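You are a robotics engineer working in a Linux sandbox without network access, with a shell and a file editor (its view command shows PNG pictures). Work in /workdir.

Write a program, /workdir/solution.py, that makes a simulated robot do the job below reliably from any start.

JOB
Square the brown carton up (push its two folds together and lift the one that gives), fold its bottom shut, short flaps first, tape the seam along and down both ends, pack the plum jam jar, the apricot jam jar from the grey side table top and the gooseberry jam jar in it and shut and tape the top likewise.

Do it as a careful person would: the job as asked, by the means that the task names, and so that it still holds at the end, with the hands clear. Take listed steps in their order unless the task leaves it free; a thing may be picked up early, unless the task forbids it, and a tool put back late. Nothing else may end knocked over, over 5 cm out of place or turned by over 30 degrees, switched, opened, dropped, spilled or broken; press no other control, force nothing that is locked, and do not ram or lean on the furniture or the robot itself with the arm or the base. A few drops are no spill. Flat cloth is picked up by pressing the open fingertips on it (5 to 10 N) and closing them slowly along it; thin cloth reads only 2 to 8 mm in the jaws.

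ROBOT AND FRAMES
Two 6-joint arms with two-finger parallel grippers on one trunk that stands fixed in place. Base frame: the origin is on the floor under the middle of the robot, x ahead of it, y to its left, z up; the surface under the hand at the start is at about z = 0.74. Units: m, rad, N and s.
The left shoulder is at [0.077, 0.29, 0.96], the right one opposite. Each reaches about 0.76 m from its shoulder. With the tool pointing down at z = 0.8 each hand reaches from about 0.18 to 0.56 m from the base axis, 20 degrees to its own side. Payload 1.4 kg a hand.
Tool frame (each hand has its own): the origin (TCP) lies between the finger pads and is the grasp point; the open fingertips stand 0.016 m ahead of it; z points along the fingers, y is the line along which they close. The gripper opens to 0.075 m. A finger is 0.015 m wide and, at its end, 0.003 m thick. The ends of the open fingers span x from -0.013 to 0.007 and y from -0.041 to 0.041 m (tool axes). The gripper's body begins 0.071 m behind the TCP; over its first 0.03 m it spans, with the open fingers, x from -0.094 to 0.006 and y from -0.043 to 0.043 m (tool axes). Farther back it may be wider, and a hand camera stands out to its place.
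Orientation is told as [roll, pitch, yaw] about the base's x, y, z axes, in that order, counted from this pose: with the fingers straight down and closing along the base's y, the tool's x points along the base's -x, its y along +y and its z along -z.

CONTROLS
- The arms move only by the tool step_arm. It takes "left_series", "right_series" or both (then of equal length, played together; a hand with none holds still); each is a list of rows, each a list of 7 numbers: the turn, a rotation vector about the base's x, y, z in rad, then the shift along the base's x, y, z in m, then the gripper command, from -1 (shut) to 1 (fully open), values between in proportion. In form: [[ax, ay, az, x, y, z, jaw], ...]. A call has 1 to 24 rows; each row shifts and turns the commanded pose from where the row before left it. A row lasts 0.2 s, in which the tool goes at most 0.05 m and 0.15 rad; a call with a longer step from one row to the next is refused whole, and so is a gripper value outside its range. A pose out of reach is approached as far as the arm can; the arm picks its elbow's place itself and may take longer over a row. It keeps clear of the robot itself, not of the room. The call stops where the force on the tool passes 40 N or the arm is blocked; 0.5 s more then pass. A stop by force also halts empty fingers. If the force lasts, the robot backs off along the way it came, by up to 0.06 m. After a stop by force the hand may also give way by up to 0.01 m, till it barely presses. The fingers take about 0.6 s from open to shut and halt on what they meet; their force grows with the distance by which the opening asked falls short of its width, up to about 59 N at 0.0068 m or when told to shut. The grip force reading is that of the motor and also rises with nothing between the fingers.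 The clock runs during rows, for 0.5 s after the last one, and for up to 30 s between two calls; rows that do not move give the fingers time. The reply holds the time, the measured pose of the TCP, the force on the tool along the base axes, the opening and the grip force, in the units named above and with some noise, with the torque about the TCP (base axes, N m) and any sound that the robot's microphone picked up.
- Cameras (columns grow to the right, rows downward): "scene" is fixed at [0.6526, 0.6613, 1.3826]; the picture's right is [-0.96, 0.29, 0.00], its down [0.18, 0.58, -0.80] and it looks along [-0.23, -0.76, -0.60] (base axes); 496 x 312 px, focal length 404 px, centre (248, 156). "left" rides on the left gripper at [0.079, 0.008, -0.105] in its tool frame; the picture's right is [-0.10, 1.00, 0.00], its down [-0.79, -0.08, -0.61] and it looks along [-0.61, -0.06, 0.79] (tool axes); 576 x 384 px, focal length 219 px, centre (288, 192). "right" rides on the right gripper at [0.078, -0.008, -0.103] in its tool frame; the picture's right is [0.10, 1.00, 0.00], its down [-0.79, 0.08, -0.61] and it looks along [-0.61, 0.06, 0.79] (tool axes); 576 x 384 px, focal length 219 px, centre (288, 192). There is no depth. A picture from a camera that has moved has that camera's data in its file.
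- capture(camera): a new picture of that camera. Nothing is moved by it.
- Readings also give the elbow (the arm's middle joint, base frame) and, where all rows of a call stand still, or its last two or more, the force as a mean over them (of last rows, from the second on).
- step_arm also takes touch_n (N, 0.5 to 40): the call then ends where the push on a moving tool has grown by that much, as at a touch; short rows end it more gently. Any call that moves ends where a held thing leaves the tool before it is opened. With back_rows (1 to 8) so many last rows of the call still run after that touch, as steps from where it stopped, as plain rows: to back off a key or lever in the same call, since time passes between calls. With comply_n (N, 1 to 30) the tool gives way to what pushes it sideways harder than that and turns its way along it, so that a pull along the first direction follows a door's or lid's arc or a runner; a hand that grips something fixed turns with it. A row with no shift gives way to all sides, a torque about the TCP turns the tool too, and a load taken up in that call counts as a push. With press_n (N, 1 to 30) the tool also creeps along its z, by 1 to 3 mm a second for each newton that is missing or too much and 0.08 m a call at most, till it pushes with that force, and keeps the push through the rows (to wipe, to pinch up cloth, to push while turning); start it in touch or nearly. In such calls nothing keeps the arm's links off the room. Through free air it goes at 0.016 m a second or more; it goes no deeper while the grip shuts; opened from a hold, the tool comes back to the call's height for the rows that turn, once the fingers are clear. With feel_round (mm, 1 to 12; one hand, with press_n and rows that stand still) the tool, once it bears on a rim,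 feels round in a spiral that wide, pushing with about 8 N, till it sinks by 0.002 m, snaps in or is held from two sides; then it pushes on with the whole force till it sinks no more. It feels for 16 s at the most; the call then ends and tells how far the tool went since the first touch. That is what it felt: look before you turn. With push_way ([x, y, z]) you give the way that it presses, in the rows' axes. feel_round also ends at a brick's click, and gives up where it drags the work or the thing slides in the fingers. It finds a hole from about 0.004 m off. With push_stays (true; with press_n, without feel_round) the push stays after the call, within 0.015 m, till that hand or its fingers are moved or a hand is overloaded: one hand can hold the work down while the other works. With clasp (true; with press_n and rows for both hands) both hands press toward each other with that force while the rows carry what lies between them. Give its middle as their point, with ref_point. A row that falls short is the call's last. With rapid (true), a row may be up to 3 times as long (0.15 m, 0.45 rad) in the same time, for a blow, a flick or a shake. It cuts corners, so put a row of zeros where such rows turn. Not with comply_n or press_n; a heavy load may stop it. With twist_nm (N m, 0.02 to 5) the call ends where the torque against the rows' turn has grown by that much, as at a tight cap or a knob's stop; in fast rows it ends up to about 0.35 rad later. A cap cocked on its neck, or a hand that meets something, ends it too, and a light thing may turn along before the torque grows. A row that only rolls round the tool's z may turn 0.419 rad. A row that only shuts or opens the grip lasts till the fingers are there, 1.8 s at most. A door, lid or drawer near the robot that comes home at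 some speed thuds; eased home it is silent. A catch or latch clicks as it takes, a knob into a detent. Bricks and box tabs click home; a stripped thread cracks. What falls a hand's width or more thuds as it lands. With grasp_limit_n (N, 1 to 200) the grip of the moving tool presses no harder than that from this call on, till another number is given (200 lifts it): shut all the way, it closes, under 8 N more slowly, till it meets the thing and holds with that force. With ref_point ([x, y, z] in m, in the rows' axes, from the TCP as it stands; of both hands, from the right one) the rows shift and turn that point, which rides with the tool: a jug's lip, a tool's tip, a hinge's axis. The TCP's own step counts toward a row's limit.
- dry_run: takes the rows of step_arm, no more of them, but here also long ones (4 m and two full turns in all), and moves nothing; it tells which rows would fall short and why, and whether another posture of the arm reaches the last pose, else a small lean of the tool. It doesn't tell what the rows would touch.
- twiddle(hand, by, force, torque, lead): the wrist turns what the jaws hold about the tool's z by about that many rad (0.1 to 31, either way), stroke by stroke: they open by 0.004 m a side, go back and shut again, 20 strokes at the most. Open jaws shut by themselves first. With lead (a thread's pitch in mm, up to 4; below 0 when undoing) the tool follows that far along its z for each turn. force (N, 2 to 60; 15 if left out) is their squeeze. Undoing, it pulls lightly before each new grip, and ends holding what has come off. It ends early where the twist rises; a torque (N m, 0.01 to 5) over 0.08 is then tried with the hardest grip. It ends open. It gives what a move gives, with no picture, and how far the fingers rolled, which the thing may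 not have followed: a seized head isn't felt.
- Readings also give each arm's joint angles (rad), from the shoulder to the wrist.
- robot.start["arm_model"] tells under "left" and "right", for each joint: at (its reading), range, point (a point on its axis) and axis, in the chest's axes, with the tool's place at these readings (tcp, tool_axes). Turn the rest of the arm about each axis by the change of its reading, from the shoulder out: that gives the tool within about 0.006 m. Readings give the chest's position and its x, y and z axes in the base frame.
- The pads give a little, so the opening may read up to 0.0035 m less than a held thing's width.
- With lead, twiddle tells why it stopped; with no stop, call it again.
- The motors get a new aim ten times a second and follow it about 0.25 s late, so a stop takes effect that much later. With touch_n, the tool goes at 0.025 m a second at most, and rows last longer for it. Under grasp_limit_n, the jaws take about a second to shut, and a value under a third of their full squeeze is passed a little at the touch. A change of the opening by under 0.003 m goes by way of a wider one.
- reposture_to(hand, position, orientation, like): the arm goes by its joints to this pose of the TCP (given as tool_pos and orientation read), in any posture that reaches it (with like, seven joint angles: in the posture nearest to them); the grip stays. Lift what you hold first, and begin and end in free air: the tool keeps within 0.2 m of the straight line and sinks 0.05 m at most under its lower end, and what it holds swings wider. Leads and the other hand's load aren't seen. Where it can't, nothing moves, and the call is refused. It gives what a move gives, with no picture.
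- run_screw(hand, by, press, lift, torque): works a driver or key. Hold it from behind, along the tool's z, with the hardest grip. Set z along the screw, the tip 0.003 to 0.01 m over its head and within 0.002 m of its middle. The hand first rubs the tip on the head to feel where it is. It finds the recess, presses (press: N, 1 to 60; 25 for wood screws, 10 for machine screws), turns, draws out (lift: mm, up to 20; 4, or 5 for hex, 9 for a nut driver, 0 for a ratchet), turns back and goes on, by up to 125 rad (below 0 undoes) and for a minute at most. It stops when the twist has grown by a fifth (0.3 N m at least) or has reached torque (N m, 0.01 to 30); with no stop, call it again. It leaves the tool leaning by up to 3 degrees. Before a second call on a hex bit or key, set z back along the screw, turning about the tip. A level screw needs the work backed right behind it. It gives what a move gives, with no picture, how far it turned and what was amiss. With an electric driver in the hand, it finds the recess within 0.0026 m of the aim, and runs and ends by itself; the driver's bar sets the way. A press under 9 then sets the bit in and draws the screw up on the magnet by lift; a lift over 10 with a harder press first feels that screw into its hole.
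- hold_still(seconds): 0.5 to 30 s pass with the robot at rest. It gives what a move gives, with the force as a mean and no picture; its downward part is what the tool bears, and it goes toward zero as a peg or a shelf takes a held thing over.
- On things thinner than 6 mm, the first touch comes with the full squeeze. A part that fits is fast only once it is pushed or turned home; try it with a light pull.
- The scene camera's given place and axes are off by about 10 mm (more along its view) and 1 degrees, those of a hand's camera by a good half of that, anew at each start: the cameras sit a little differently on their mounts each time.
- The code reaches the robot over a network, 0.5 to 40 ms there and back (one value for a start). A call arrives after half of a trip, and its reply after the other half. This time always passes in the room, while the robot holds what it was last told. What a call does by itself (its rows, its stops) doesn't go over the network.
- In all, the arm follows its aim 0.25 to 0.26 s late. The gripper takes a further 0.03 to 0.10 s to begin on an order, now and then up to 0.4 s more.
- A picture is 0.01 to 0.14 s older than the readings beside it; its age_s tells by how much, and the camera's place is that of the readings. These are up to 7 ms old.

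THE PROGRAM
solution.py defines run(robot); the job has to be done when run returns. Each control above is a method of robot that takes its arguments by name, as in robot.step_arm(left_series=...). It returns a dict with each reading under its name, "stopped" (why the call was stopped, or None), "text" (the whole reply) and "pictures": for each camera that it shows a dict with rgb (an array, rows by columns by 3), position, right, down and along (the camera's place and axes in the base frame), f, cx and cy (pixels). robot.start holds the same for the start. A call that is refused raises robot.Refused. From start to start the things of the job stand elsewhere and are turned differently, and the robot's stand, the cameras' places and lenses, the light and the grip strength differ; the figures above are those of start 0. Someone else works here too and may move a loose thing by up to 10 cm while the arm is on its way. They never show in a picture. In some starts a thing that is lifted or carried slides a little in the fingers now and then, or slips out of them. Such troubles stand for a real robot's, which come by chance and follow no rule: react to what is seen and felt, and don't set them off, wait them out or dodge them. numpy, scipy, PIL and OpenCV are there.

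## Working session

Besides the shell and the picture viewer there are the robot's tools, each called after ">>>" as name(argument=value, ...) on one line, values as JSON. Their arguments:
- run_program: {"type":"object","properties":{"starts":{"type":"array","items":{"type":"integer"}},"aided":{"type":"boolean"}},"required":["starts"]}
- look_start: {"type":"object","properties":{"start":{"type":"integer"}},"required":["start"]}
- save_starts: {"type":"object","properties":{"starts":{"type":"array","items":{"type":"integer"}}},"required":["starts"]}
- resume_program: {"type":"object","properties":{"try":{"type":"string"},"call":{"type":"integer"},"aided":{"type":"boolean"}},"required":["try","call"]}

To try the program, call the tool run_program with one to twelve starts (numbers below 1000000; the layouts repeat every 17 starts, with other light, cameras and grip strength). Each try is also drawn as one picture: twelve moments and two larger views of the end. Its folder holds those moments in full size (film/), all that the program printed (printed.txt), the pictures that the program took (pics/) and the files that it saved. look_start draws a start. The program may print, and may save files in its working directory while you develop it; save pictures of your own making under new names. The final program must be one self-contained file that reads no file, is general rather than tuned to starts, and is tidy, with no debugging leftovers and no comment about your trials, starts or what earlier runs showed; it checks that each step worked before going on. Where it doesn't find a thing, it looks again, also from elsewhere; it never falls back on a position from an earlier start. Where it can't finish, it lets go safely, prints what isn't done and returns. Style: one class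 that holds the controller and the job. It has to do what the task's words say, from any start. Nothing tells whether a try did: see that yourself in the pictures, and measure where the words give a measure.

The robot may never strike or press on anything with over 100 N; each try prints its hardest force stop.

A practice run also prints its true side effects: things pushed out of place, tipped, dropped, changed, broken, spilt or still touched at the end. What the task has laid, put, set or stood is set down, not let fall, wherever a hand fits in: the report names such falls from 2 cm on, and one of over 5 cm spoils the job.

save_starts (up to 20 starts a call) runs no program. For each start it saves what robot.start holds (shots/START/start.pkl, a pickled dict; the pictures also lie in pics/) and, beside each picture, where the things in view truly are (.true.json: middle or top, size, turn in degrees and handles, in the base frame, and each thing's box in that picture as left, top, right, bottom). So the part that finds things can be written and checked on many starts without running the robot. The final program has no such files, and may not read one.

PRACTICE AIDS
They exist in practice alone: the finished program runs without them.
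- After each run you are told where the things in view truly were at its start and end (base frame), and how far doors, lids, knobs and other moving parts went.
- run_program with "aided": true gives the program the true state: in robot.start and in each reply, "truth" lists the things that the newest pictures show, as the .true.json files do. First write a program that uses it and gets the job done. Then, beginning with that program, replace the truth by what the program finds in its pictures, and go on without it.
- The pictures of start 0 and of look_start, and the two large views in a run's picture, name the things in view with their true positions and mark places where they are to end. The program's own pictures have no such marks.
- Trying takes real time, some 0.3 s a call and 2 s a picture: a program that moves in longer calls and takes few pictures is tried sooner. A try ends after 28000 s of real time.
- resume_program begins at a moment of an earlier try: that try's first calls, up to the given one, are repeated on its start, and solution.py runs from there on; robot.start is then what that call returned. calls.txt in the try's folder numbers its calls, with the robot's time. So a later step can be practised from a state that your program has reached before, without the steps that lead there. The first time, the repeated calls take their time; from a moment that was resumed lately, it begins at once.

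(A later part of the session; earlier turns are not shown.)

```bash
cd /workdir && cat src/ca_sight.py && cat src/k_job.py
```

```text
    # ------------------------------------------------------------ finding things

    def spot_flat(self, views):
        """Search the table for the flat carton, a tan sheet with something else all round. Tells whether it showed."""
        x, y, angle = grid(np.arange(0.1, 0.75, 0.02), np.arange(-0.55, 0.55, 0.02), np.arange(0, 2.8, 0.14))
        middles, axes = np.column_stack([x, y, TABLE + 0 * x]), turn(angle[:, None] * UP) * (1, -1, 1)
        sheet = np.transpose(grid(np.linspace(-0.155, 0.155, 6), np.linspace(-0.103, 0.103, 4), [0.01]))
        beside = np.vstack([np.transpose(grid(np.linspace(-0.15, 0.15, 4), (-0.135, 0.135), [0.0])),
                            np.transpose(grid((-0.187, 0.187), np.linspace(-0.1, 0.1, 3), [0.0]))])
        inner, outer = (sum(votes(v, 'card', middles[:, None] + marks @ np.swapaxes(axes, 1, 2)) for v in views) for marks in (sheet, beside))
        i = np.argmax(inner - 0.7 * outer)
        self.origin, self.axes, self.opening = middles[i] + 0.07 * axes[i, :, 0], axes[i], FLAT; print('spot flat %.2f %.2f'%(inner[i],outer[i]))
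        return inner[i] > 0.4 and outer[i] < 0 and self.fit_carton(views) > 0.85

    def spot_leaflet(self, views):
        """Search behind the flat carton for the leaflet, by its drawings. Tells whether it showed."""
        def match(feet, angles):
            axes = np.swapaxes(turn(angles[..., None] * UP), -1, -2)
            return sum(votes(v, 'card', feet[..., None, :] + DRAWINGS @ axes)
                       - 0.7 * votes(v, 'card', feet[..., None, :] + PAPER @ axes) for v in views)

        along, behind, angle = grid(np.arange(-0.35, 0.25, 0.015), np.arange(0.08, 0.36, 0.015), np.arange(-0.6, 0.61, 0.08))
        feet, angle = self.origin + np.column_stack([along, behind, 0 * along]) @ self.axes.T, angle + bearing(-self.axes[:, 0])
        i = match(feet, angle).argmax()
        score, x = climb(lambda x: match(feet[i] + np.r_[x[:2], 0], angle[i] + x[2]), vec(0.01, 0.01, 0.05), self.random, 0.1)
        self.note_leaflet(feet[i] + np.r_[x[:2], 0], turn((angle[i] + x[2]) * UP)); print('spot leaflet %.2f'%score)
        return score > 0.7

    def spot_edge(self, views):
        """Find the table's near edge: the line before the leaflet at which the pale top ends in most views."""
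        foot, axes = self.leaflet
        depth, slope = grid(np.arange(0.26, 0.46, 0.002), np.arange(-0.1, 0.101, 0.01))
        x, score = np.linspace(-0.45, 0.3, 50), 0
        lines = foot + x[:, None] * axes[:, 0] + (slope[:, None] * x - depth[:, None])[..., None] * axes[:, 1]
        for view in views:
            pixels = np.array([project(view, lines + side * axes[:, 1]) for side in (0.003, -0.003)])
            grey, strength = sample(view['grey'], pixels) + 1, sample(view['strength'], pixels)
            plain = in_sight(view, pixels).all(0) & (grey[0] > 80) & (grey[1] > 55) & (strength[0] < 0.16)
            score += (plain * np.minimum(np.abs(np.log(grey[0] / grey[1])) + strength[1] - strength[0], 0.2)).mean(1)
        i = score.argmax(); print('edge %.3f %.2f %.2f'%(depth[i],slope[i],score[i]))
        A = turn(slope[i] * UP) @ axes
        self.note_edge(foot - depth[i] * axes[:, 1] - 0.39 * A[:, 0], A)

    def find_counter(self):
        """Find the counter's face: of the lines along it that show from all sides, the nearest."""
        corner, axes = self.edge
        top = corner + (COUNTER - TABLE) * UP
        back, slope = grid(np.arange(0, 0.14, 0.002), np.arange(-0.06, 0.061, 0.015))
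        y, views, scores = np.linspace(-0.05, -0.25, 40), [], []
        lines = top + (slope[:, None] * y - back[:, None])[..., None] * axes[:, 0] + y[:, None] * axes[:, 1]
        for _ in range(3):
            views.append(self.look_at('left', disc(top + axes @ vec(-0.06, -0.12, 0), 0.1, 8), views))
            pixels = np.array([project(views[-1], lines + side * axes[:, 0]) for side in (-0.003, 0.003)])
            grey, strength = sample(views[-1]['grey'], pixels) + 1, sample(views[-1]['strength'], pixels)
            plain = in_sight(views[-1], pixels).all(0) & (grey[0] > 80)
            scores.append((plain * np.minimum(np.abs(np.log(grey[0] / grey[1])) + np.abs(strength[1] - strength[0]), 0.2)).mean(1))
        score = np.median(scores, 0); print('counter',f(np.max(scores,1),2),'%.2f'%score.max(),back[score.argmax()])
        if score.max() > 0.08:
            self.note_edge(corner - back[score > 0.8 * score.max()].min() * axes[:, 0], axes)

    def spot_gun(self, views):
        """Search the table for the tape gun, by its red hub and handle, which may lie under the robot's beam. Tells whether it showed."""
        x, y = grid(np.arange(-0.1, 0.8, 0.008), np.arange(-0.8, 0.8, 0.008))
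        hubs = np.column_stack([x, y, GUN_LEVEL + 0.025 + 0 * x])
        hubs = hubs[np.abs(((hubs - self.leaflet[0]) @ self.leaflet[1])[:, 1] + 0.12) < 0.27]
        red = sum(votes(v, 'red', hubs[:, None] + disc(0, 0.024, 8)) for v in views)
        orange = sum(votes(v, 'apricot', hubs[:, None] + disc(0, 0.046, 8)) for v in views)
        hub = hubs[np.minimum(red, 2 * orange).argmax()]
        axes = turn(np.arange(0, 2 * np.pi, 0.08)[:, None] * UP)
        middles = hub - axes @ ROLL - 0.025 * UP
        handles = middles[:, None] + np.linspace((-0.14, -0.018, 0.012), (-0.035, -0.018, 0.012), 8) @ np.swapaxes(axes, 1, 2)
        reds = np.array([votes(v, 'red', handles) for v in views])
        i = np.maximum(reds, 0.2 * reds).sum(0).argmax()

        def placed(x):
            A = turn(x[2] * UP) @ axes[i]
            return hub + np.r_[x[:2], -0.025] - A @ ROLL, A

        def parts(x):
            middle, A = placed(x)
            return [middle + part @ A.T for part in RED_PARTS]

        x = climb(lambda x: covered(views, 'red', parts(x)), vec(0.006, 0.006, 0.06), self.random)[1]
        sure = [agreement(views, 'red', [part]) for part in parts(x)]; self.sure=sure
        if sure[0] > 0.75:
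            self.note_gun(*placed(x))
        under_beam = trunk_distance(parts(x)[1].mean(0) + 0.07 * UP) < 0
        return sure[0] > 0.75 and sure[1] > (0.25 if under_beam else 0.75)

    def spot_sag(self):
        """How far the gripped gun seems to hang nose down, by the outline of its hub."""
        view, (p, R) = self.look('right'), self.pose('right')
        red = np.sign(28 - view['hue']) * (view['strength'] > 0.3) - (view['strength'] <= 0.3)

        def score(x):
            hub = gun_in_hand(RED_PARTS[0], x[0]) + (x[1] - 0.04 * x[0], x[2], 0)
            return red[outline(view, [p + hub @ R.T]) > 0].sum()

        return climb(score, vec(0.06, 0.004, 0.004), self.random, 0.02)[1][0]

    def spot_jar(self, name, views):
        """Search the table for a standing jar: a yellow lid over jam of its colour. Tells whether it showed."""
        x, y = grid(*[np.arange(-0.8, 0.8, 0.007)] * 2)
        feet = self.leaflet[0] + np.column_stack([x, y, 0 * x])[np.abs(y + 0.12) < 0.27] @ self.leaflet[1].T
        for other in set(self.jars) - {name}:
            feet = feet[np.linalg.norm(feet - self.jars[other], axis=1) > 0.035]
        lid = sum(votes(v, 'lid', feet[:, None] + disc((JAR_HEIGHT - 0.002) * UP, 0.017, 8)) for v in views)
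        feet, lid = feet[lid > 0.4], lid[lid > 0.4]
        jam = np.array([agreement(views, name, [np.vstack([disc(foot + z * UP, JAR_RADIUS, 8) for z in (0, 0.05)])]) for foot in feet])
        jam = np.minimum(jam, 0.3) + 0.12 * (np.linalg.norm(feet - self.jars.get(name, 0), axis=1) < 0.025)
        if max(jam, default=0) < 0.1:
            return False
        foot = feet[np.argmax(lid * jam)]; self.sure=(lid[np.argmax(lid*jam)],max(jam))
        shape = np.vstack([disc(z * UP, LID_RADIUS, 24) for z in (JAR_HEIGHT - LID_HEIGHT, JAR_HEIGHT)])
        glancing = [v for v in views if unit(v['place'] - foot - JAR_HEIGHT * UP)[2] < 0.35]

        def score(by):
            return covered(views, 'lid', [foot + by + shape]) - covered(glancing, 'lid', [foot + by + shape[24:]]) - 2e6 * by[2] ** 2

        by = climb(score, vec(0.006, 0.006, 0.003), self.random)[1]
        if agreement(views, 'lid', [foot + by + shape]) < 0.6:
            return False
        self.note_jar(name, foot + by)
        return True

    def unmasked(self, view):
        """The view without the word of the pixels that may show the counter, whose wood has the card's colour."""
        if self.edge is None:
            return view
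        corner, axes = self.edge
        image, place = evidence(view, 'card'), (view['place'] - corner) @ axes
        way = rays(view, np.dstack(np.meshgrid(*map(np.arange, image.shape[::-1])))) @ axes
        hit = place + way * (-place[0] / np.minimum(way[..., :1], -1e-6))
        image[(hit[..., 1] < 0.02) & (np.abs(hit[..., 2] + 0.3) < 0.47) & (way[..., 0] < 0)] = 0
        return view

    def fit_carton(self, views):
        """Fit the carton's place, its squareness and, if it stands, its upper flaps to views. Returns how well they agree."""
        middle, axes, opening, flaps = self.middle(), self.axes, self.opening, dict(self.flaps)
        end = 'top' if axes[2, 1] > 0 else 'bottom'
        free = [(wall, end) for wall in WALLS if abs(axes[2, 1]) > 0.7 and end not in self.taped]

        def pieces(x):
            self.opening = opening + x[3] if min(opening, opening + x[3]) > 0.12 else FLAT
            self.flaps.update({name: min(flaps.get(name, 0.0) + change, np.pi / 2) for name, change in zip(free, x[4:])})
            self.axes, self.origin = turn(x[2] * UP) @ axes, np.zeros(3)
            corners = self.corners()
            self.origin = np.r_[(middle - self.middle())[:2] + x[:2], TABLE - corners[:, 2].min()]
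            return (self.origin + corners).reshape(-1, 8, 3)

        def score(x):
            seen = covered(views, 'card', pieces(x))
            return seen - 800 * np.abs(x[4:]).sum() - 1000 * self.square * np.log1p(((self.opening - SQUARE) / 0.03) ** 2)

        x, steps = np.zeros(4 + len(free)), vec(0.012, 0.012, 0.08, 0.08, *[0.2] * len(free))
        x[:4] = climb(lambda pose: score(np.r_[pose, x[4:]]), steps[:4], self.random, 0.15)[1]
        for k, name in enumerate(free, 4):
            x = max([x] + [np.r_[x[:k], a - flaps.get(name, 0.0), x[k + 1:]] for a in np.arange(-0.35, 1.6, 0.12)], key=score)
        x = x + climb(lambda more: score(x + more), 0.4 * steps, self.random, 0.06)[1]
        return agreement(views, 'card', pieces(x))

    def spot_carton(self, views):
        """Find the carton near where it should be, else lying in any way within a hand's length. Tells whether it showed."""
        origin, axes, opening, flaps, middle = self.origin, self.axes, self.opening, dict(self.flaps), self.middle()
        sure = self.fit_carton(views); print('     fit %.3f'%sure)
        if sure > 0.92:
            return True
        faces = [axes[:, 1], -axes[:, 1]] + [self.panel(wall)[1][:, 2] for wall in WALLS]
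        ways = [(face, opening) for face in faces] if self.square else [(UP, a) for a in (FLAT, 0.4, 0.9, 1.5)]
        x, y, angle = grid(*[np.arange(-0.12, 0.121, 0.03)] * 2, np.arange(-1.5, 1.6, 0.3) if self.square else (-0.5, -0.25, 0, 0.25, 0.5))
        shifts, turns, fits = np.column_stack([x, y, 0 * x]) + middle, turn(angle[:, None] * UP), []
        for up, self.opening in ways:
            self.flaps, self.origin = dict(flaps), np.zeros(3)
            self.axes = turn(np.arccos(np.clip(up[2], -1, 1)) * unit(np.cross(up + 1e-6 * axes[:, 0], UP))) @ axes
            corners = self.corners() - self.middle()
            shifts[:, 2] = TABLE - corners[:, 2].min()
            hull = corners[ConvexHull(corners).vertices]
            i = np.argmax([covered(views, 'card', [shift + hull @ M.T]) for shift, M in zip(shifts, turns)])
            self.origin, self.axes = shifts[i] - turns[i] @ self.middle(), turns[i] @ self.axes
            sure = self.fit_carton(views)
            fits.append((covered(views, 'card', self.corners().reshape(-1, 8, 3)) * (sure > 0.92), self.origin, self.axes, self.opening, self.flaps)); print('     class',f(up),'%.2f %.3f %d'%(self.opening,sure,fits[-1][0]))
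        score, *state = max(fits, key=lambda fit: fit[0])
        self.origin, self.axes, self.opening, self.flaps = state if score > 0 else (origin, axes, opening, flaps)
        return score > 0

    def seek(self, what, spot, marks, hands):
        """Look for a thing where it should be; failing that, from other places and with the scene camera. Returns the last views."""
        views = []
        for hand in hands * (6 // len(hands)):
            if len(views) == 4:
                spot([self.look('scene')])
            wider = 0.06 * disc(0, 1, 4)[:, None] * (len(views) >= 2)
            views.append(self.look_at(hand, np.vstack(marks() + wider), views[-3:]))
            if len(views) >= len(hands) and spot(views[-2:]):
                return views[-2:]
        raise Unfinished(f'{what} is not to be seen')

    def tape_shown(self, views):
        """How plainly the bottom's tape shows where it should; below zero if bare card shows there."""
        along, out = self.axes[:, 0], -self.axes[:, 1]
        face = self.middle() + (DEEP + CARD) / 2 * out
        strips = [(out, face + np.linspace(-0.08, 0.08, 6)[:, None] * along)]
        strips += [(end, face + (LONG / 2 + CARD) * end - vec(0.012, 0.024, 0.036)[:, None] * out) for end in (along, -along)]
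        return sum(np.nansum(np.clip(contrast(view, line, np.cross(out, along)) - 0.18, -0.1, 0.1))
                   for view, (normal, line) in product(views, strips) if unit(view['place'] - line.mean(0)) @ normal > 0.25)

    def tell_ends(self, views):
        """With one end shut, the carton has the same outline either way round. Take the way that the tape bears out."""
        origin, axes, shown = self.origin, self.axes, self.tape_shown(views)
        centre, M = self.middle() + FLAP / 2 * axes[:, 1], turn(np.pi * axes[:, 0])
        self.origin, self.axes = centre + M @ (origin - centre), M @ axes; print('     ends %.2f %.2f'%(shown,self.tape_shown(views)))
        if self.tape_shown(views) < shown + 0.15:
            self.origin, self.axes = origin, axes
        else:
            self.fit_carton(views)

    def refind_carton(self, hands=HANDS):
        views = self.seek('the carton', self.spot_carton, lambda: self.corners()[::5], hands)
        if self.tumbled and self.taped:
            self.tell_ends(views)

    def refind_gun(self):
        self.seek('the tape gun', self.spot_gun, lambda: self.gun[0] + GUN_BALLS[:, :3] @ self.gun[1].T, ('right',))

    def refind_jar(self, name, hand):
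        """Look for a jar, first from where the hand is. Returns how far it is from where it was."""
        was = self.jars.get(name, self.leaflet[0] + self.leaflet[1] @ vec(-0.35, -0.18, 0))
        if not self.spot_jar(name, [self.look(hand)]):
            self.seek(f'the {name} jar', lambda views: self.spot_jar(name, views),
                      lambda: disc(self.jars.get(name, was) + 0.03 * UP, 0.08, 6), (hand, OTHER[hand]))
        return np.linalg.norm((self.jars[name] - was)[:2])

    def confirm(self, what, hand, colour, pieces, strays):
        """Make sure, just before the touch, that a thing has not been moved."""
        view = self.look(hand)
        values = evidence(view, colour)[outline(view, pieces) > 0]; print('     confirm',what,hand,len(values),'%.2f'%(np.sum(values<-0.5)/(np.sum(np.abs(values)>0.5)+200)))
        if np.sum(values < -0.5) > strays * (np.sum(np.abs(values) > 0.5) + 200):
            raise Slipped(f'{what} is not where it was')

    def confirm_carton(self, hand):
        self.confirm('the carton', hand, 'card', self.corners().reshape(-1, 8, 3), 0.2)

    def confirm_gun(self, hand):
        self.confirm('the tape gun', hand, 'red', [self.gun[0] + part @ self.gun[1].T for part in RED_PARTS], 0.4)

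    def find_things(self):
        """Find the carton and the leaflet roughly, calibrate the arms on the carton, then find all things well."""
        self.origin, self.obstacles = None, {'unseen': lambda P: P[..., 2] - TABLE - 0.18}
        views = [coloured(self.raw_view(self.robot.start, 'scene'))] if self.reply is self.robot.start else [self.look('scene')]
        for hand, side in product(HANDS * 2, (-0.2, 0.2)):
            if any(self.spot_flat([v]) for v in views[::-1]) and any(self.spot_leaflet([v]) for v in views[::-1]):
                break
            self.origin = None
            self.park(OTHER[hand])
            views += [self.look_at(hand, disc(vec(0.45, side, TABLE), 0.2, 8), views), self.look('scene')]
        else:
            self.origin = None
            raise Unfinished('the carton and its leaflet are not to be seen')
        self.obstacles['unseen'] = lambda P: np.minimum(P[..., 2] - TABLE - 0.065, self.obstacles['leaflet'](P) - 0.02)
        self.park('left')
        close = []
        for hand in ('right', 'left'):
            close += self.survey(hand, 8)
            self.park(hand)
        agreeing = np.reshape(self.calibrate(close), (2, -1)); print('calib',f(agreeing[0]),f(agreeing[1]))
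        if np.sort(agreeing)[:, 2].min() < 40:
            raise Unfinished('the views of the flat carton do not agree')
        close = [self.placed(view, self.errors[view['name']]) for view in close]
        self.spot_leaflet(close)
        self.spot_edge(close)
        views = [views[0], self.look('scene')]
        if not any(self.spot_gun(some) for some in (close, views)) and self.gun is None:
            self.note_gun(self.leaflet[0] + self.leaflet[1] @ vec(0.33, -0.15, GUN_LEVEL - TABLE), self.leaflet[1])
        for name in JARS:
            if not any(self.spot_jar(name, some) for some in (close, views)):
                self.refind_jar(name, 'left')
        self.refind_gun()
        self.find_counter()
        self.park('left')
        del self.obstacles['unseen']
        self.note_strip()
        self.plan_station()

    # ------------------------------------------------------------ the job

    def nearer(self, point):
        return min(HANDS, key=lambda hand: np.linalg.norm(self.aimed(hand)[0] - point))

    def recover(self, hands=HANDS):
        """Get clear after a step that failed, and set down what is held. Both hands stop pushing at once."""
        for hand in hands:
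            if self.held[hand] and self.held[hand]['name'] == 'carton':
                self.let_go(hand)
            self.aim[hand], self.trim[hand] = self.joints(hand), np.zeros(6)
        self.stay(3, pushes={hand: np.zeros(3) for hand in hands})
        for hand in hands:
            self.withdraw(hand)
        self.idle = {hand for hand in hands if not self.held[hand]}
        for hand in hands:
            if self.held[hand]:
                self.put_back(hand)

    def persist(self, step, look, tries=3, hands=HANDS):
        """Do a step. If it fails, get clear, look at how things are now and do it again."""
        for attempt in range(tries):
            try:
                if attempt:
                    self.recover(hands)
                    look()
                return step()
            except Unfinished as trouble:
                if attempt == tries - 1:
                    raise
                print(f'Trying again: {trouble}.'); self.trouble(trouble)

    def stand_at_station(self, end, within=0.012):
        """Stand the carton with one end up where both hands can work on it."""
        for _ in range(5):
            upright = self.axes[2, 1] * (1 if end == 'top' else -1)
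            askew = (bearing(self.axes[:, 0]) - self.station[1] + np.pi / 2) % np.pi - np.pi / 2
            if upright > 0.9 and np.linalg.norm((self.middle() - self.station[0])[:2]) < within and abs(askew) < 5 * within:
                self.tumbled = False
                return
            if upright < -0.9:
                self.turn_over()
            else:
                self.carry_carton(end, *self.station)
            self.refind_carton()
        raise Unfinished(f'the carton could not be stood {end} up')

    def shut_and_tape(self, end):
        """Fold the flaps of one end, short ones first, and tape the seam. Over the jars only one short flap can be folded deep."""
        resumed = ('front', end) in self.creased or ('back', end) in self.creased
        self.stand_at_station(end, 0.04 if resumed else 0.025)
        if not resumed:
            self.fold_short()
            self.refind_carton(); self.ck('short')
            for hand in ('right',) if self.packed else ('right', 'left'):
                self.park('left')
                self.overfold(self.upper_flaps()[0][hand])
                self.refind_carton()
        self.persist(self.ready_gun, self.refind_gun); self.ck('overfolded')
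        short, long = (flaps['left'] for flaps in self.upper_flaps())
        self.fold_long(short if self.packed and self.rest_angle(long) < 0.45 else None)
        self.refind_carton(('right', 'right')); self.ck('long')
        self.persist(self.take_gun, self.ready_gun, hands=('right',))
        self.tape_seam()
        self.put_back('right'); self.ck('laid')
        self.check_tape()
        self.flaps.update({(wall, end): np.pi / 2 for wall in WALLS})
        self.taped.add(end)

    def refind_for_packing(self, name):
        self.refind_carton()
        if name not in self.packed:
            self.refind_jar(name, self.nearer(self.jars[name]))

    def steps(self):
        """The job's steps: what each is called, the step itself, how to look before another try, and how many tries it has."""
        return [('finding the things', self.find_things, lambda: None, 3),
                ('turning the tape gun to hand', self.ready_gun, self.refind_gun, 3),
                ('squaring the carton', self.square_up, self.refind_carton, 6),
                ('standing it bottom up', partial(self.stand_at_station, 'bottom'), self.refind_carton, 4),
                ('shutting and taping the bottom', partial(self.shut_and_tape, 'bottom'), self.refind_carton, 5),
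                ('turning the carton over', partial(self.stand_at_station, 'top'), self.refind_carton, 4),
                *[(f'packing the {name} jam jar', partial(self.pack_jar, name), partial(self.refind_for_packing, name), 6)
                  for name in JARS],
                ('looking at the packed carton', self.refind_carton, lambda: None, 2),
                ('shutting and taping the top', partial(self.shut_and_tape, 'top'), self.refind_carton, 5)]

    def work(self):
        """Do the job. Where it can't be finished, let go safely and tell what is left."""
        steps = self.steps()
        try:
            while steps:
                self.persist(*steps[0][1:]); self.ck(steps[0][0])
                del steps[0]
            print(f'Done: the carton holds {len(self.packed)} jars and is taped at both ends.')
        except Exception as trouble:
            print(f'Stopped: {trouble}. Not done: {", ".join(step[0] for step in steps)}.'); self.trouble(trouble)
        for finish in [self.recover] * bool(steps) + [partial(self.park, hand) for hand in HANDS]:
            try:
                finish()
            except (Unfinished, self.robot.Refused) as trouble:
                print(f'The hands may not be clear: {trouble}.')


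def run(robot):
    CartonPacker(robot).work()
```

```bash
cd /workdir && ls runs/091_start69 runs/091_start69/pics | grep -v json | tail -50; tail -70 runs/091_start69/calls.txt | cut -c1-260
```

```text
515_left.png
518_right.png
520_left.png
523_left.png
526_right.png
529_left.png
532_right.png
533_scene.png
536_left.png
539_right.png
545_left.png
548_right.png
550_left.png
553_left.png
556_right.png
559_left.png
562_right.png
563_scene.png
566_left.png
570_right.png
576_left.png
579_right.png
581_right.png
584_right.png
587_left.png
590_right.png
593_left.png
594_scene.png
597_right.png
600_left.png
606_left.png
609_right.png
611_left.png
614_left.png
617_right.png
620_left.png
623_right.png
624_scene.png
627_left.png
631_right.png
637_left.png
640_right.png
642_left.png
645_left.png
648_right.png
651_left.png
654_right.png
655_scene.png
658_left.png
661_right.png
549 930.0 s step_arm
550 930.7 s step_arm
551 930.7 s capture
552 931.9 s step_arm
553 934.5 s step_arm
554 937.0 s step_arm
555 939.9 s step_arm
556 940.6 s step_arm
557 940.6 s capture
558 943.5 s step_arm
559 944.2 s step_arm
560 944.2 s capture
561 945.2 s step_arm
562 945.3 s capture
563 947.9 s step_arm
564 948.7 s step_arm
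565 948.7 s capture
566 951.4 s step_arm
567 952.1 s step_arm
568 952.1 s capture
569 955.7 s step_arm
570 956.4 s step_arm
571 956.5 s capture
572 961.9 s step_arm
573 962.6 s step_arm
574 962.6 s capture
575 962.7 s capture
576 967.2 s step_arm
577 967.9 s step_arm
578 967.9 s capture
579 973.6 s step_arm
580 974.5 s step_arm
581 975.2 s step_arm
582 975.2 s capture
583 976.5 s step_arm
584 978.2 s step_arm
585 981.0 s step_arm
586 983.7 s step_arm
587 984.4 s step_arm
588 984.5 s capture
589 987.1 s step_arm
590 987.8 s step_arm
591 987.9 s capture
592 988.8 s step_arm
593 988.8 s capture
594 991.3 s step_arm
595 992.0 s step_arm
596 992.0 s capture
597 995.3 s step_arm
598 996.0 s step_arm
599 996.0 s capture
600 998.9 s step_arm
601 999.6 s step_arm
602 999.7 s capture
603 1002.8 s step_arm
604 1003.5 s step_arm
605 1003.6 s capture
606 1003.7 s capture
607 1006.7 s step_arm
608 1007.4 s step_arm
609 1007.5 s capture
610 1012.1 s step_arm
611 1012.9 s step_arm
612 1012.9 s capture
613 1014.1 s step_arm
614 1016.7 s step_arm
615 1019.4 s step_arm
616 1024.8 s step_arm
617 1026.5 s step_arm
618 1030.3 s step_arm
```

```bash
cd /workdir && ls runs/091_start69/pics | grep png | tr '\n' ' ' | cut -c1-4000; echo; ls runs/091_start69; cat runs/091_start69/printed.txt; cat mont.py; cat off.py | head -60
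```

```text
000_left.png 000_right.png 000_scene.png 005_right.png 009_right.png 012_right.png 016_right.png 019_right.png 025_right.png 029_right.png 033_right.png 041_left.png 045_left.png 049_left.png 054_left.png 058_left.png 061_left.png 065_left.png 068_left.png 072_scene.png 075_right.png 079_left.png 082_left.png 086_left.png 092_right.png 099_right.png 110_right.png 115_right.png 130_right.png 134_right.png 137_right.png 150_right.png 156_left.png 168_left.png 173_right.png 182_left.png 186_right.png 189_right.png 199_left.png 237_left.png 240_right.png 246_left.png 258_left.png 261_right.png 266_left.png 292_left.png 295_right.png 315_left.png 318_right.png 336_left.png 339_right.png 342_right.png 346_right.png 388_right.png 391_right.png 394_right.png 400_right.png 405_right.png 448_left.png 451_right.png 457_right.png 470_left.png 473_right.png 477_right.png 488_left.png 491_right.png 495_right.png 515_left.png 518_right.png 520_left.png 523_left.png 526_right.png 529_left.png 532_right.png 533_scene.png 536_left.png 539_right.png 545_left.png 548_right.png 550_left.png 553_left.png 556_right.png 559_left.png 562_right.png 563_scene.png 566_left.png 570_right.png 576_left.png 579_right.png 581_right.png 584_right.png 587_left.png 590_right.png 593_left.png 594_scene.png 597_right.png 600_left.png 606_left.png 609_right.png 611_left.png 614_left.png 617_right.png 620_left.png 623_right.png 624_scene.png 627_left.png 631_right.png 637_left.png 640_right.png 642_left.png 645_left.png 648_right.png 651_left.png 654_right.png 655_scene.png 658_left.png 661_right.png 

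calls.txt
film
film.png
pics
printed.txt
solution.py
Trying again: the right hand fell short of its aim.
Trying again: the plum jar is not to be seen.
Trying again: the plum jar is not to be seen.
Trying again: the plum jar is not to be seen.
Trying again: the plum jar is not to be seen.
Stopped: the plum jar is not to be seen. Not done: packing the plum jam jar, packing the apricot jam jar, packing the gooseberry jam jar, looking at the packed carton, shutting and taping the top.
import sys
from PIL import Image, ImageDraw
def mont(files,out,cols=2,scale=1.0,crop=None):
    ims=[Image.open(f).convert('RGB') for f in files]
    if crop: ims=[i.crop(crop) for i in ims]
    ims=[i.resize((int(i.width*scale),int(i.height*scale)),Image.LANCZOS) for i in ims]
    w=max(i.width for i in ims);h=max(i.height for i in ims)
    rows=(len(ims)+cols-1)//cols
    W=Image.new('RGB',(w*cols,h*rows))
    for k,i in enumerate(ims):
        ImageDraw.Draw(i).text((3,3),files[k].split('/')[-1],fill=(255,0,255))
        W.paste(i,((k%cols)*w,(k//cols)*h))
    W.save(out)
if __name__=='__main__':
    crop=None
    a=sys.argv[1:]
    if a[0].startswith('crop='): crop=tuple(int(x) for x in a.pop(0)[5:].split(','))
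    mont(a[2:],'v/m.png',int(a[0]),float(a[1]),crop)
from dev import *
import dev
class Mock:
    """Ideal kinematic robot."""
    class Refused(Exception): pass
    def __init__(s,start):
        s.start=start; s.r={k:v for k,v in start.items() if k not in ('truth',)}; s.r.update(text='',stopped=None); s.log=[]
        s.P={h:(np.array(start[h+'_tool_pos'],float),Rotation.from_euler('xyz',start[h+'_orientation']).as_matrix()@np.diag([-1.,1,-1])) for h in HANDS}
    def step_arm(s,**k):
        s.r=dict(s.r)
        for h in HANDS:
            rows=k.get(h+'_series',[])
            for row in rows:
                p,R=s.P[h]; s.P[h]=(p+row[3:6],turn(np.array(row[:3]))@R); s.r[h+'_width']=(row[6]+1)*0.0375
            if rows: n=len(rows)
            s.r[h+'_tool_pos']=s.P[h][0]; s.r[h+'_orientation']=Rotation.from_matrix(s.P[h][1]@np.diag([-1.,1,-1])).as_euler('xyz')
        s.r['t']+=0.2*n+0.5; s.r['text']='heard: rip'
        return s.r
    def hold_still(s,seconds): s.r['t']+=seconds; return s.r
def load(run,call):
    fn=glob.glob('/workdir/runs/%s*/ck_%d_*.pkl'%(run,call))[0]
    d,n,T,rp=pickle.load(open(fn,'rb'))
    s=Dev.__new__(Dev); s.creased=set(); s.folded=set(); s.jars={}; s.taped=set(); s.heard=set(); s.lens={h:dict(name=h,f=219.,centre=vec(288,192)) for h in HANDS}; s.__dict__.update(d); st={'t':float(fn.split('_')[-1][:-4]),'text':''}
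    for h in HANDS:
        p,R=s.sent[h]; st[h+'_tool_pos']=p; st[h+'_orientation']=Rotation.from_matrix(R@np.diag([-1.,1,-1])).as_euler('xyz'); st[h+'_width']=(s.jaw[h]+1)*0.0375
    s.robot=Spy(Mock(st)); s.robot.T=T; s.robot.n=n; s.reply=st; s.obstacles={}; s.rebuild()
    stub(s)
    return s
def stub(s):
    s.command=lambda h,q,push:chain(h,q)[:2]; s.spot_gun=s.spot_carton=s.spot_jar=lambda *a:True; s.confirm=lambda *a:None; s.spot_sag=lambda:0.0; s.tell_ends=lambda v:None
    W={'take_jar':0.05,'take_gun':0.022,'carry_carton':0.003,'carton':0.003,'gun':0.022}
    s.width=lambda h:W.get(s.held[h]['name'],0.05) if s.held[h] else W.get(sys._getframe(1).f_code.co_name,0.0) if s.jaw[h]==-1 else s.reply[h+'_width']
    s.look=lambda h:{'name':h,'place':s.pose(h)[0]+s.pose(h)[1]@s.mount[h][0] if h in HANDS else np.zeros(3)}; globals()['votes']=dev.votes=lambda *a:np.zeros(1); dev.contrast=lambda v,l,a:np.ones(len(l))
    s.spy=lambda *a:None; s.truth_carton=lambda:None; s.state=lambda:None; s.show=lambda *a,**k:None; s.ck=lambda n:None; s.settle=lambda *a,**k:None; s.gunstate=lambda:None; s.peek=lambda *a:None; Taper.rep=lambda *a:None
def truth(n):
    T={}
    for c in ('left','right','scene'):
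        for t in json.load(open(f'/workdir/shots/{n}/pics/000_{c}.true.json'))['things']: T[t['name'].replace('brown carton ','')]=t
    if n==2: T['carton leaflet']={'centre':[0.683,0.099,0.873],'yaw':-85}
    return T
EDGE=[.394,.385,.316,.382,.36,.368,.324,.39,.385,.39,.39,.342,.345,.41,.384,.40,.315]
def layout(n):
    st=pickle.load(open(f'/workdir/shots/{n}/start.pkl','rb')); st.pop('truth',None)
    s=Dev(Mock(st)); s.robot.T=truth(n); s.robot.seen=list(s.robot.T); s.truth_obstacles(); s.robot.seen=[]; A=turn(UP*np.radians(-89 if n==2 else -135)); s.note_edge(s.leaflet[0]-EDGE[n]*s.leaflet[1][:,1]+A[:,0]*{0:-.48,3:-.465,4:-.44,5:-.46,6:-.46,10:-.465,11:-.415,16:-.48}.get(n,-.43),A); s.origin,s.axes=s.truth_flat(); stub(s); return s
def teleport(s):
    def travel(hand,p,R,jaw=None,ignore=()):
        q=s.posture(hand,p,R)
        if joint_margin(q)<0: raise Unfinished('travel goal out of reach '+sys._getframe(1).f_code.co_name)
        s.play({hand:[q]},None if jaw is None else {hand:jaw})
    s.travel=travel
    def send(goals):
        r=dict(s.reply)
        for h in HANDS:
            s.sent[h]=p,R=goals[h][-1]; r[h+'_tool_pos']=p; r[h+'_orientation']=Rotation.from_matrix(R@np.diag([-1.,1,-1])).as_euler('xyz'); r[h+'_width']=(s.jaw[h]+1)*0.0375
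        s.reply=r
    s.send=send; s.command=lambda h,q,push:chain(h,q)[:2]; s.robot.hold_still=lambda **k:None
def stand(s,spot,yaw,end='bottom'):
    y=UP*(1 if end=='top' else -1); x=heading(yaw); s.axes=np.column_stack([x,y,-np.cross(x,y)]); s.opening=np.radians(88); s.origin=np.zeros(3); s.origin=vec(*spot[:2],TABLE+DEEP/2+(0.002 if end=='top' else FLAP))-s.middle()
    s.flaps={(w,'bottom'):np.pi/2 for w in WALLS} if end=='top' else {}
```

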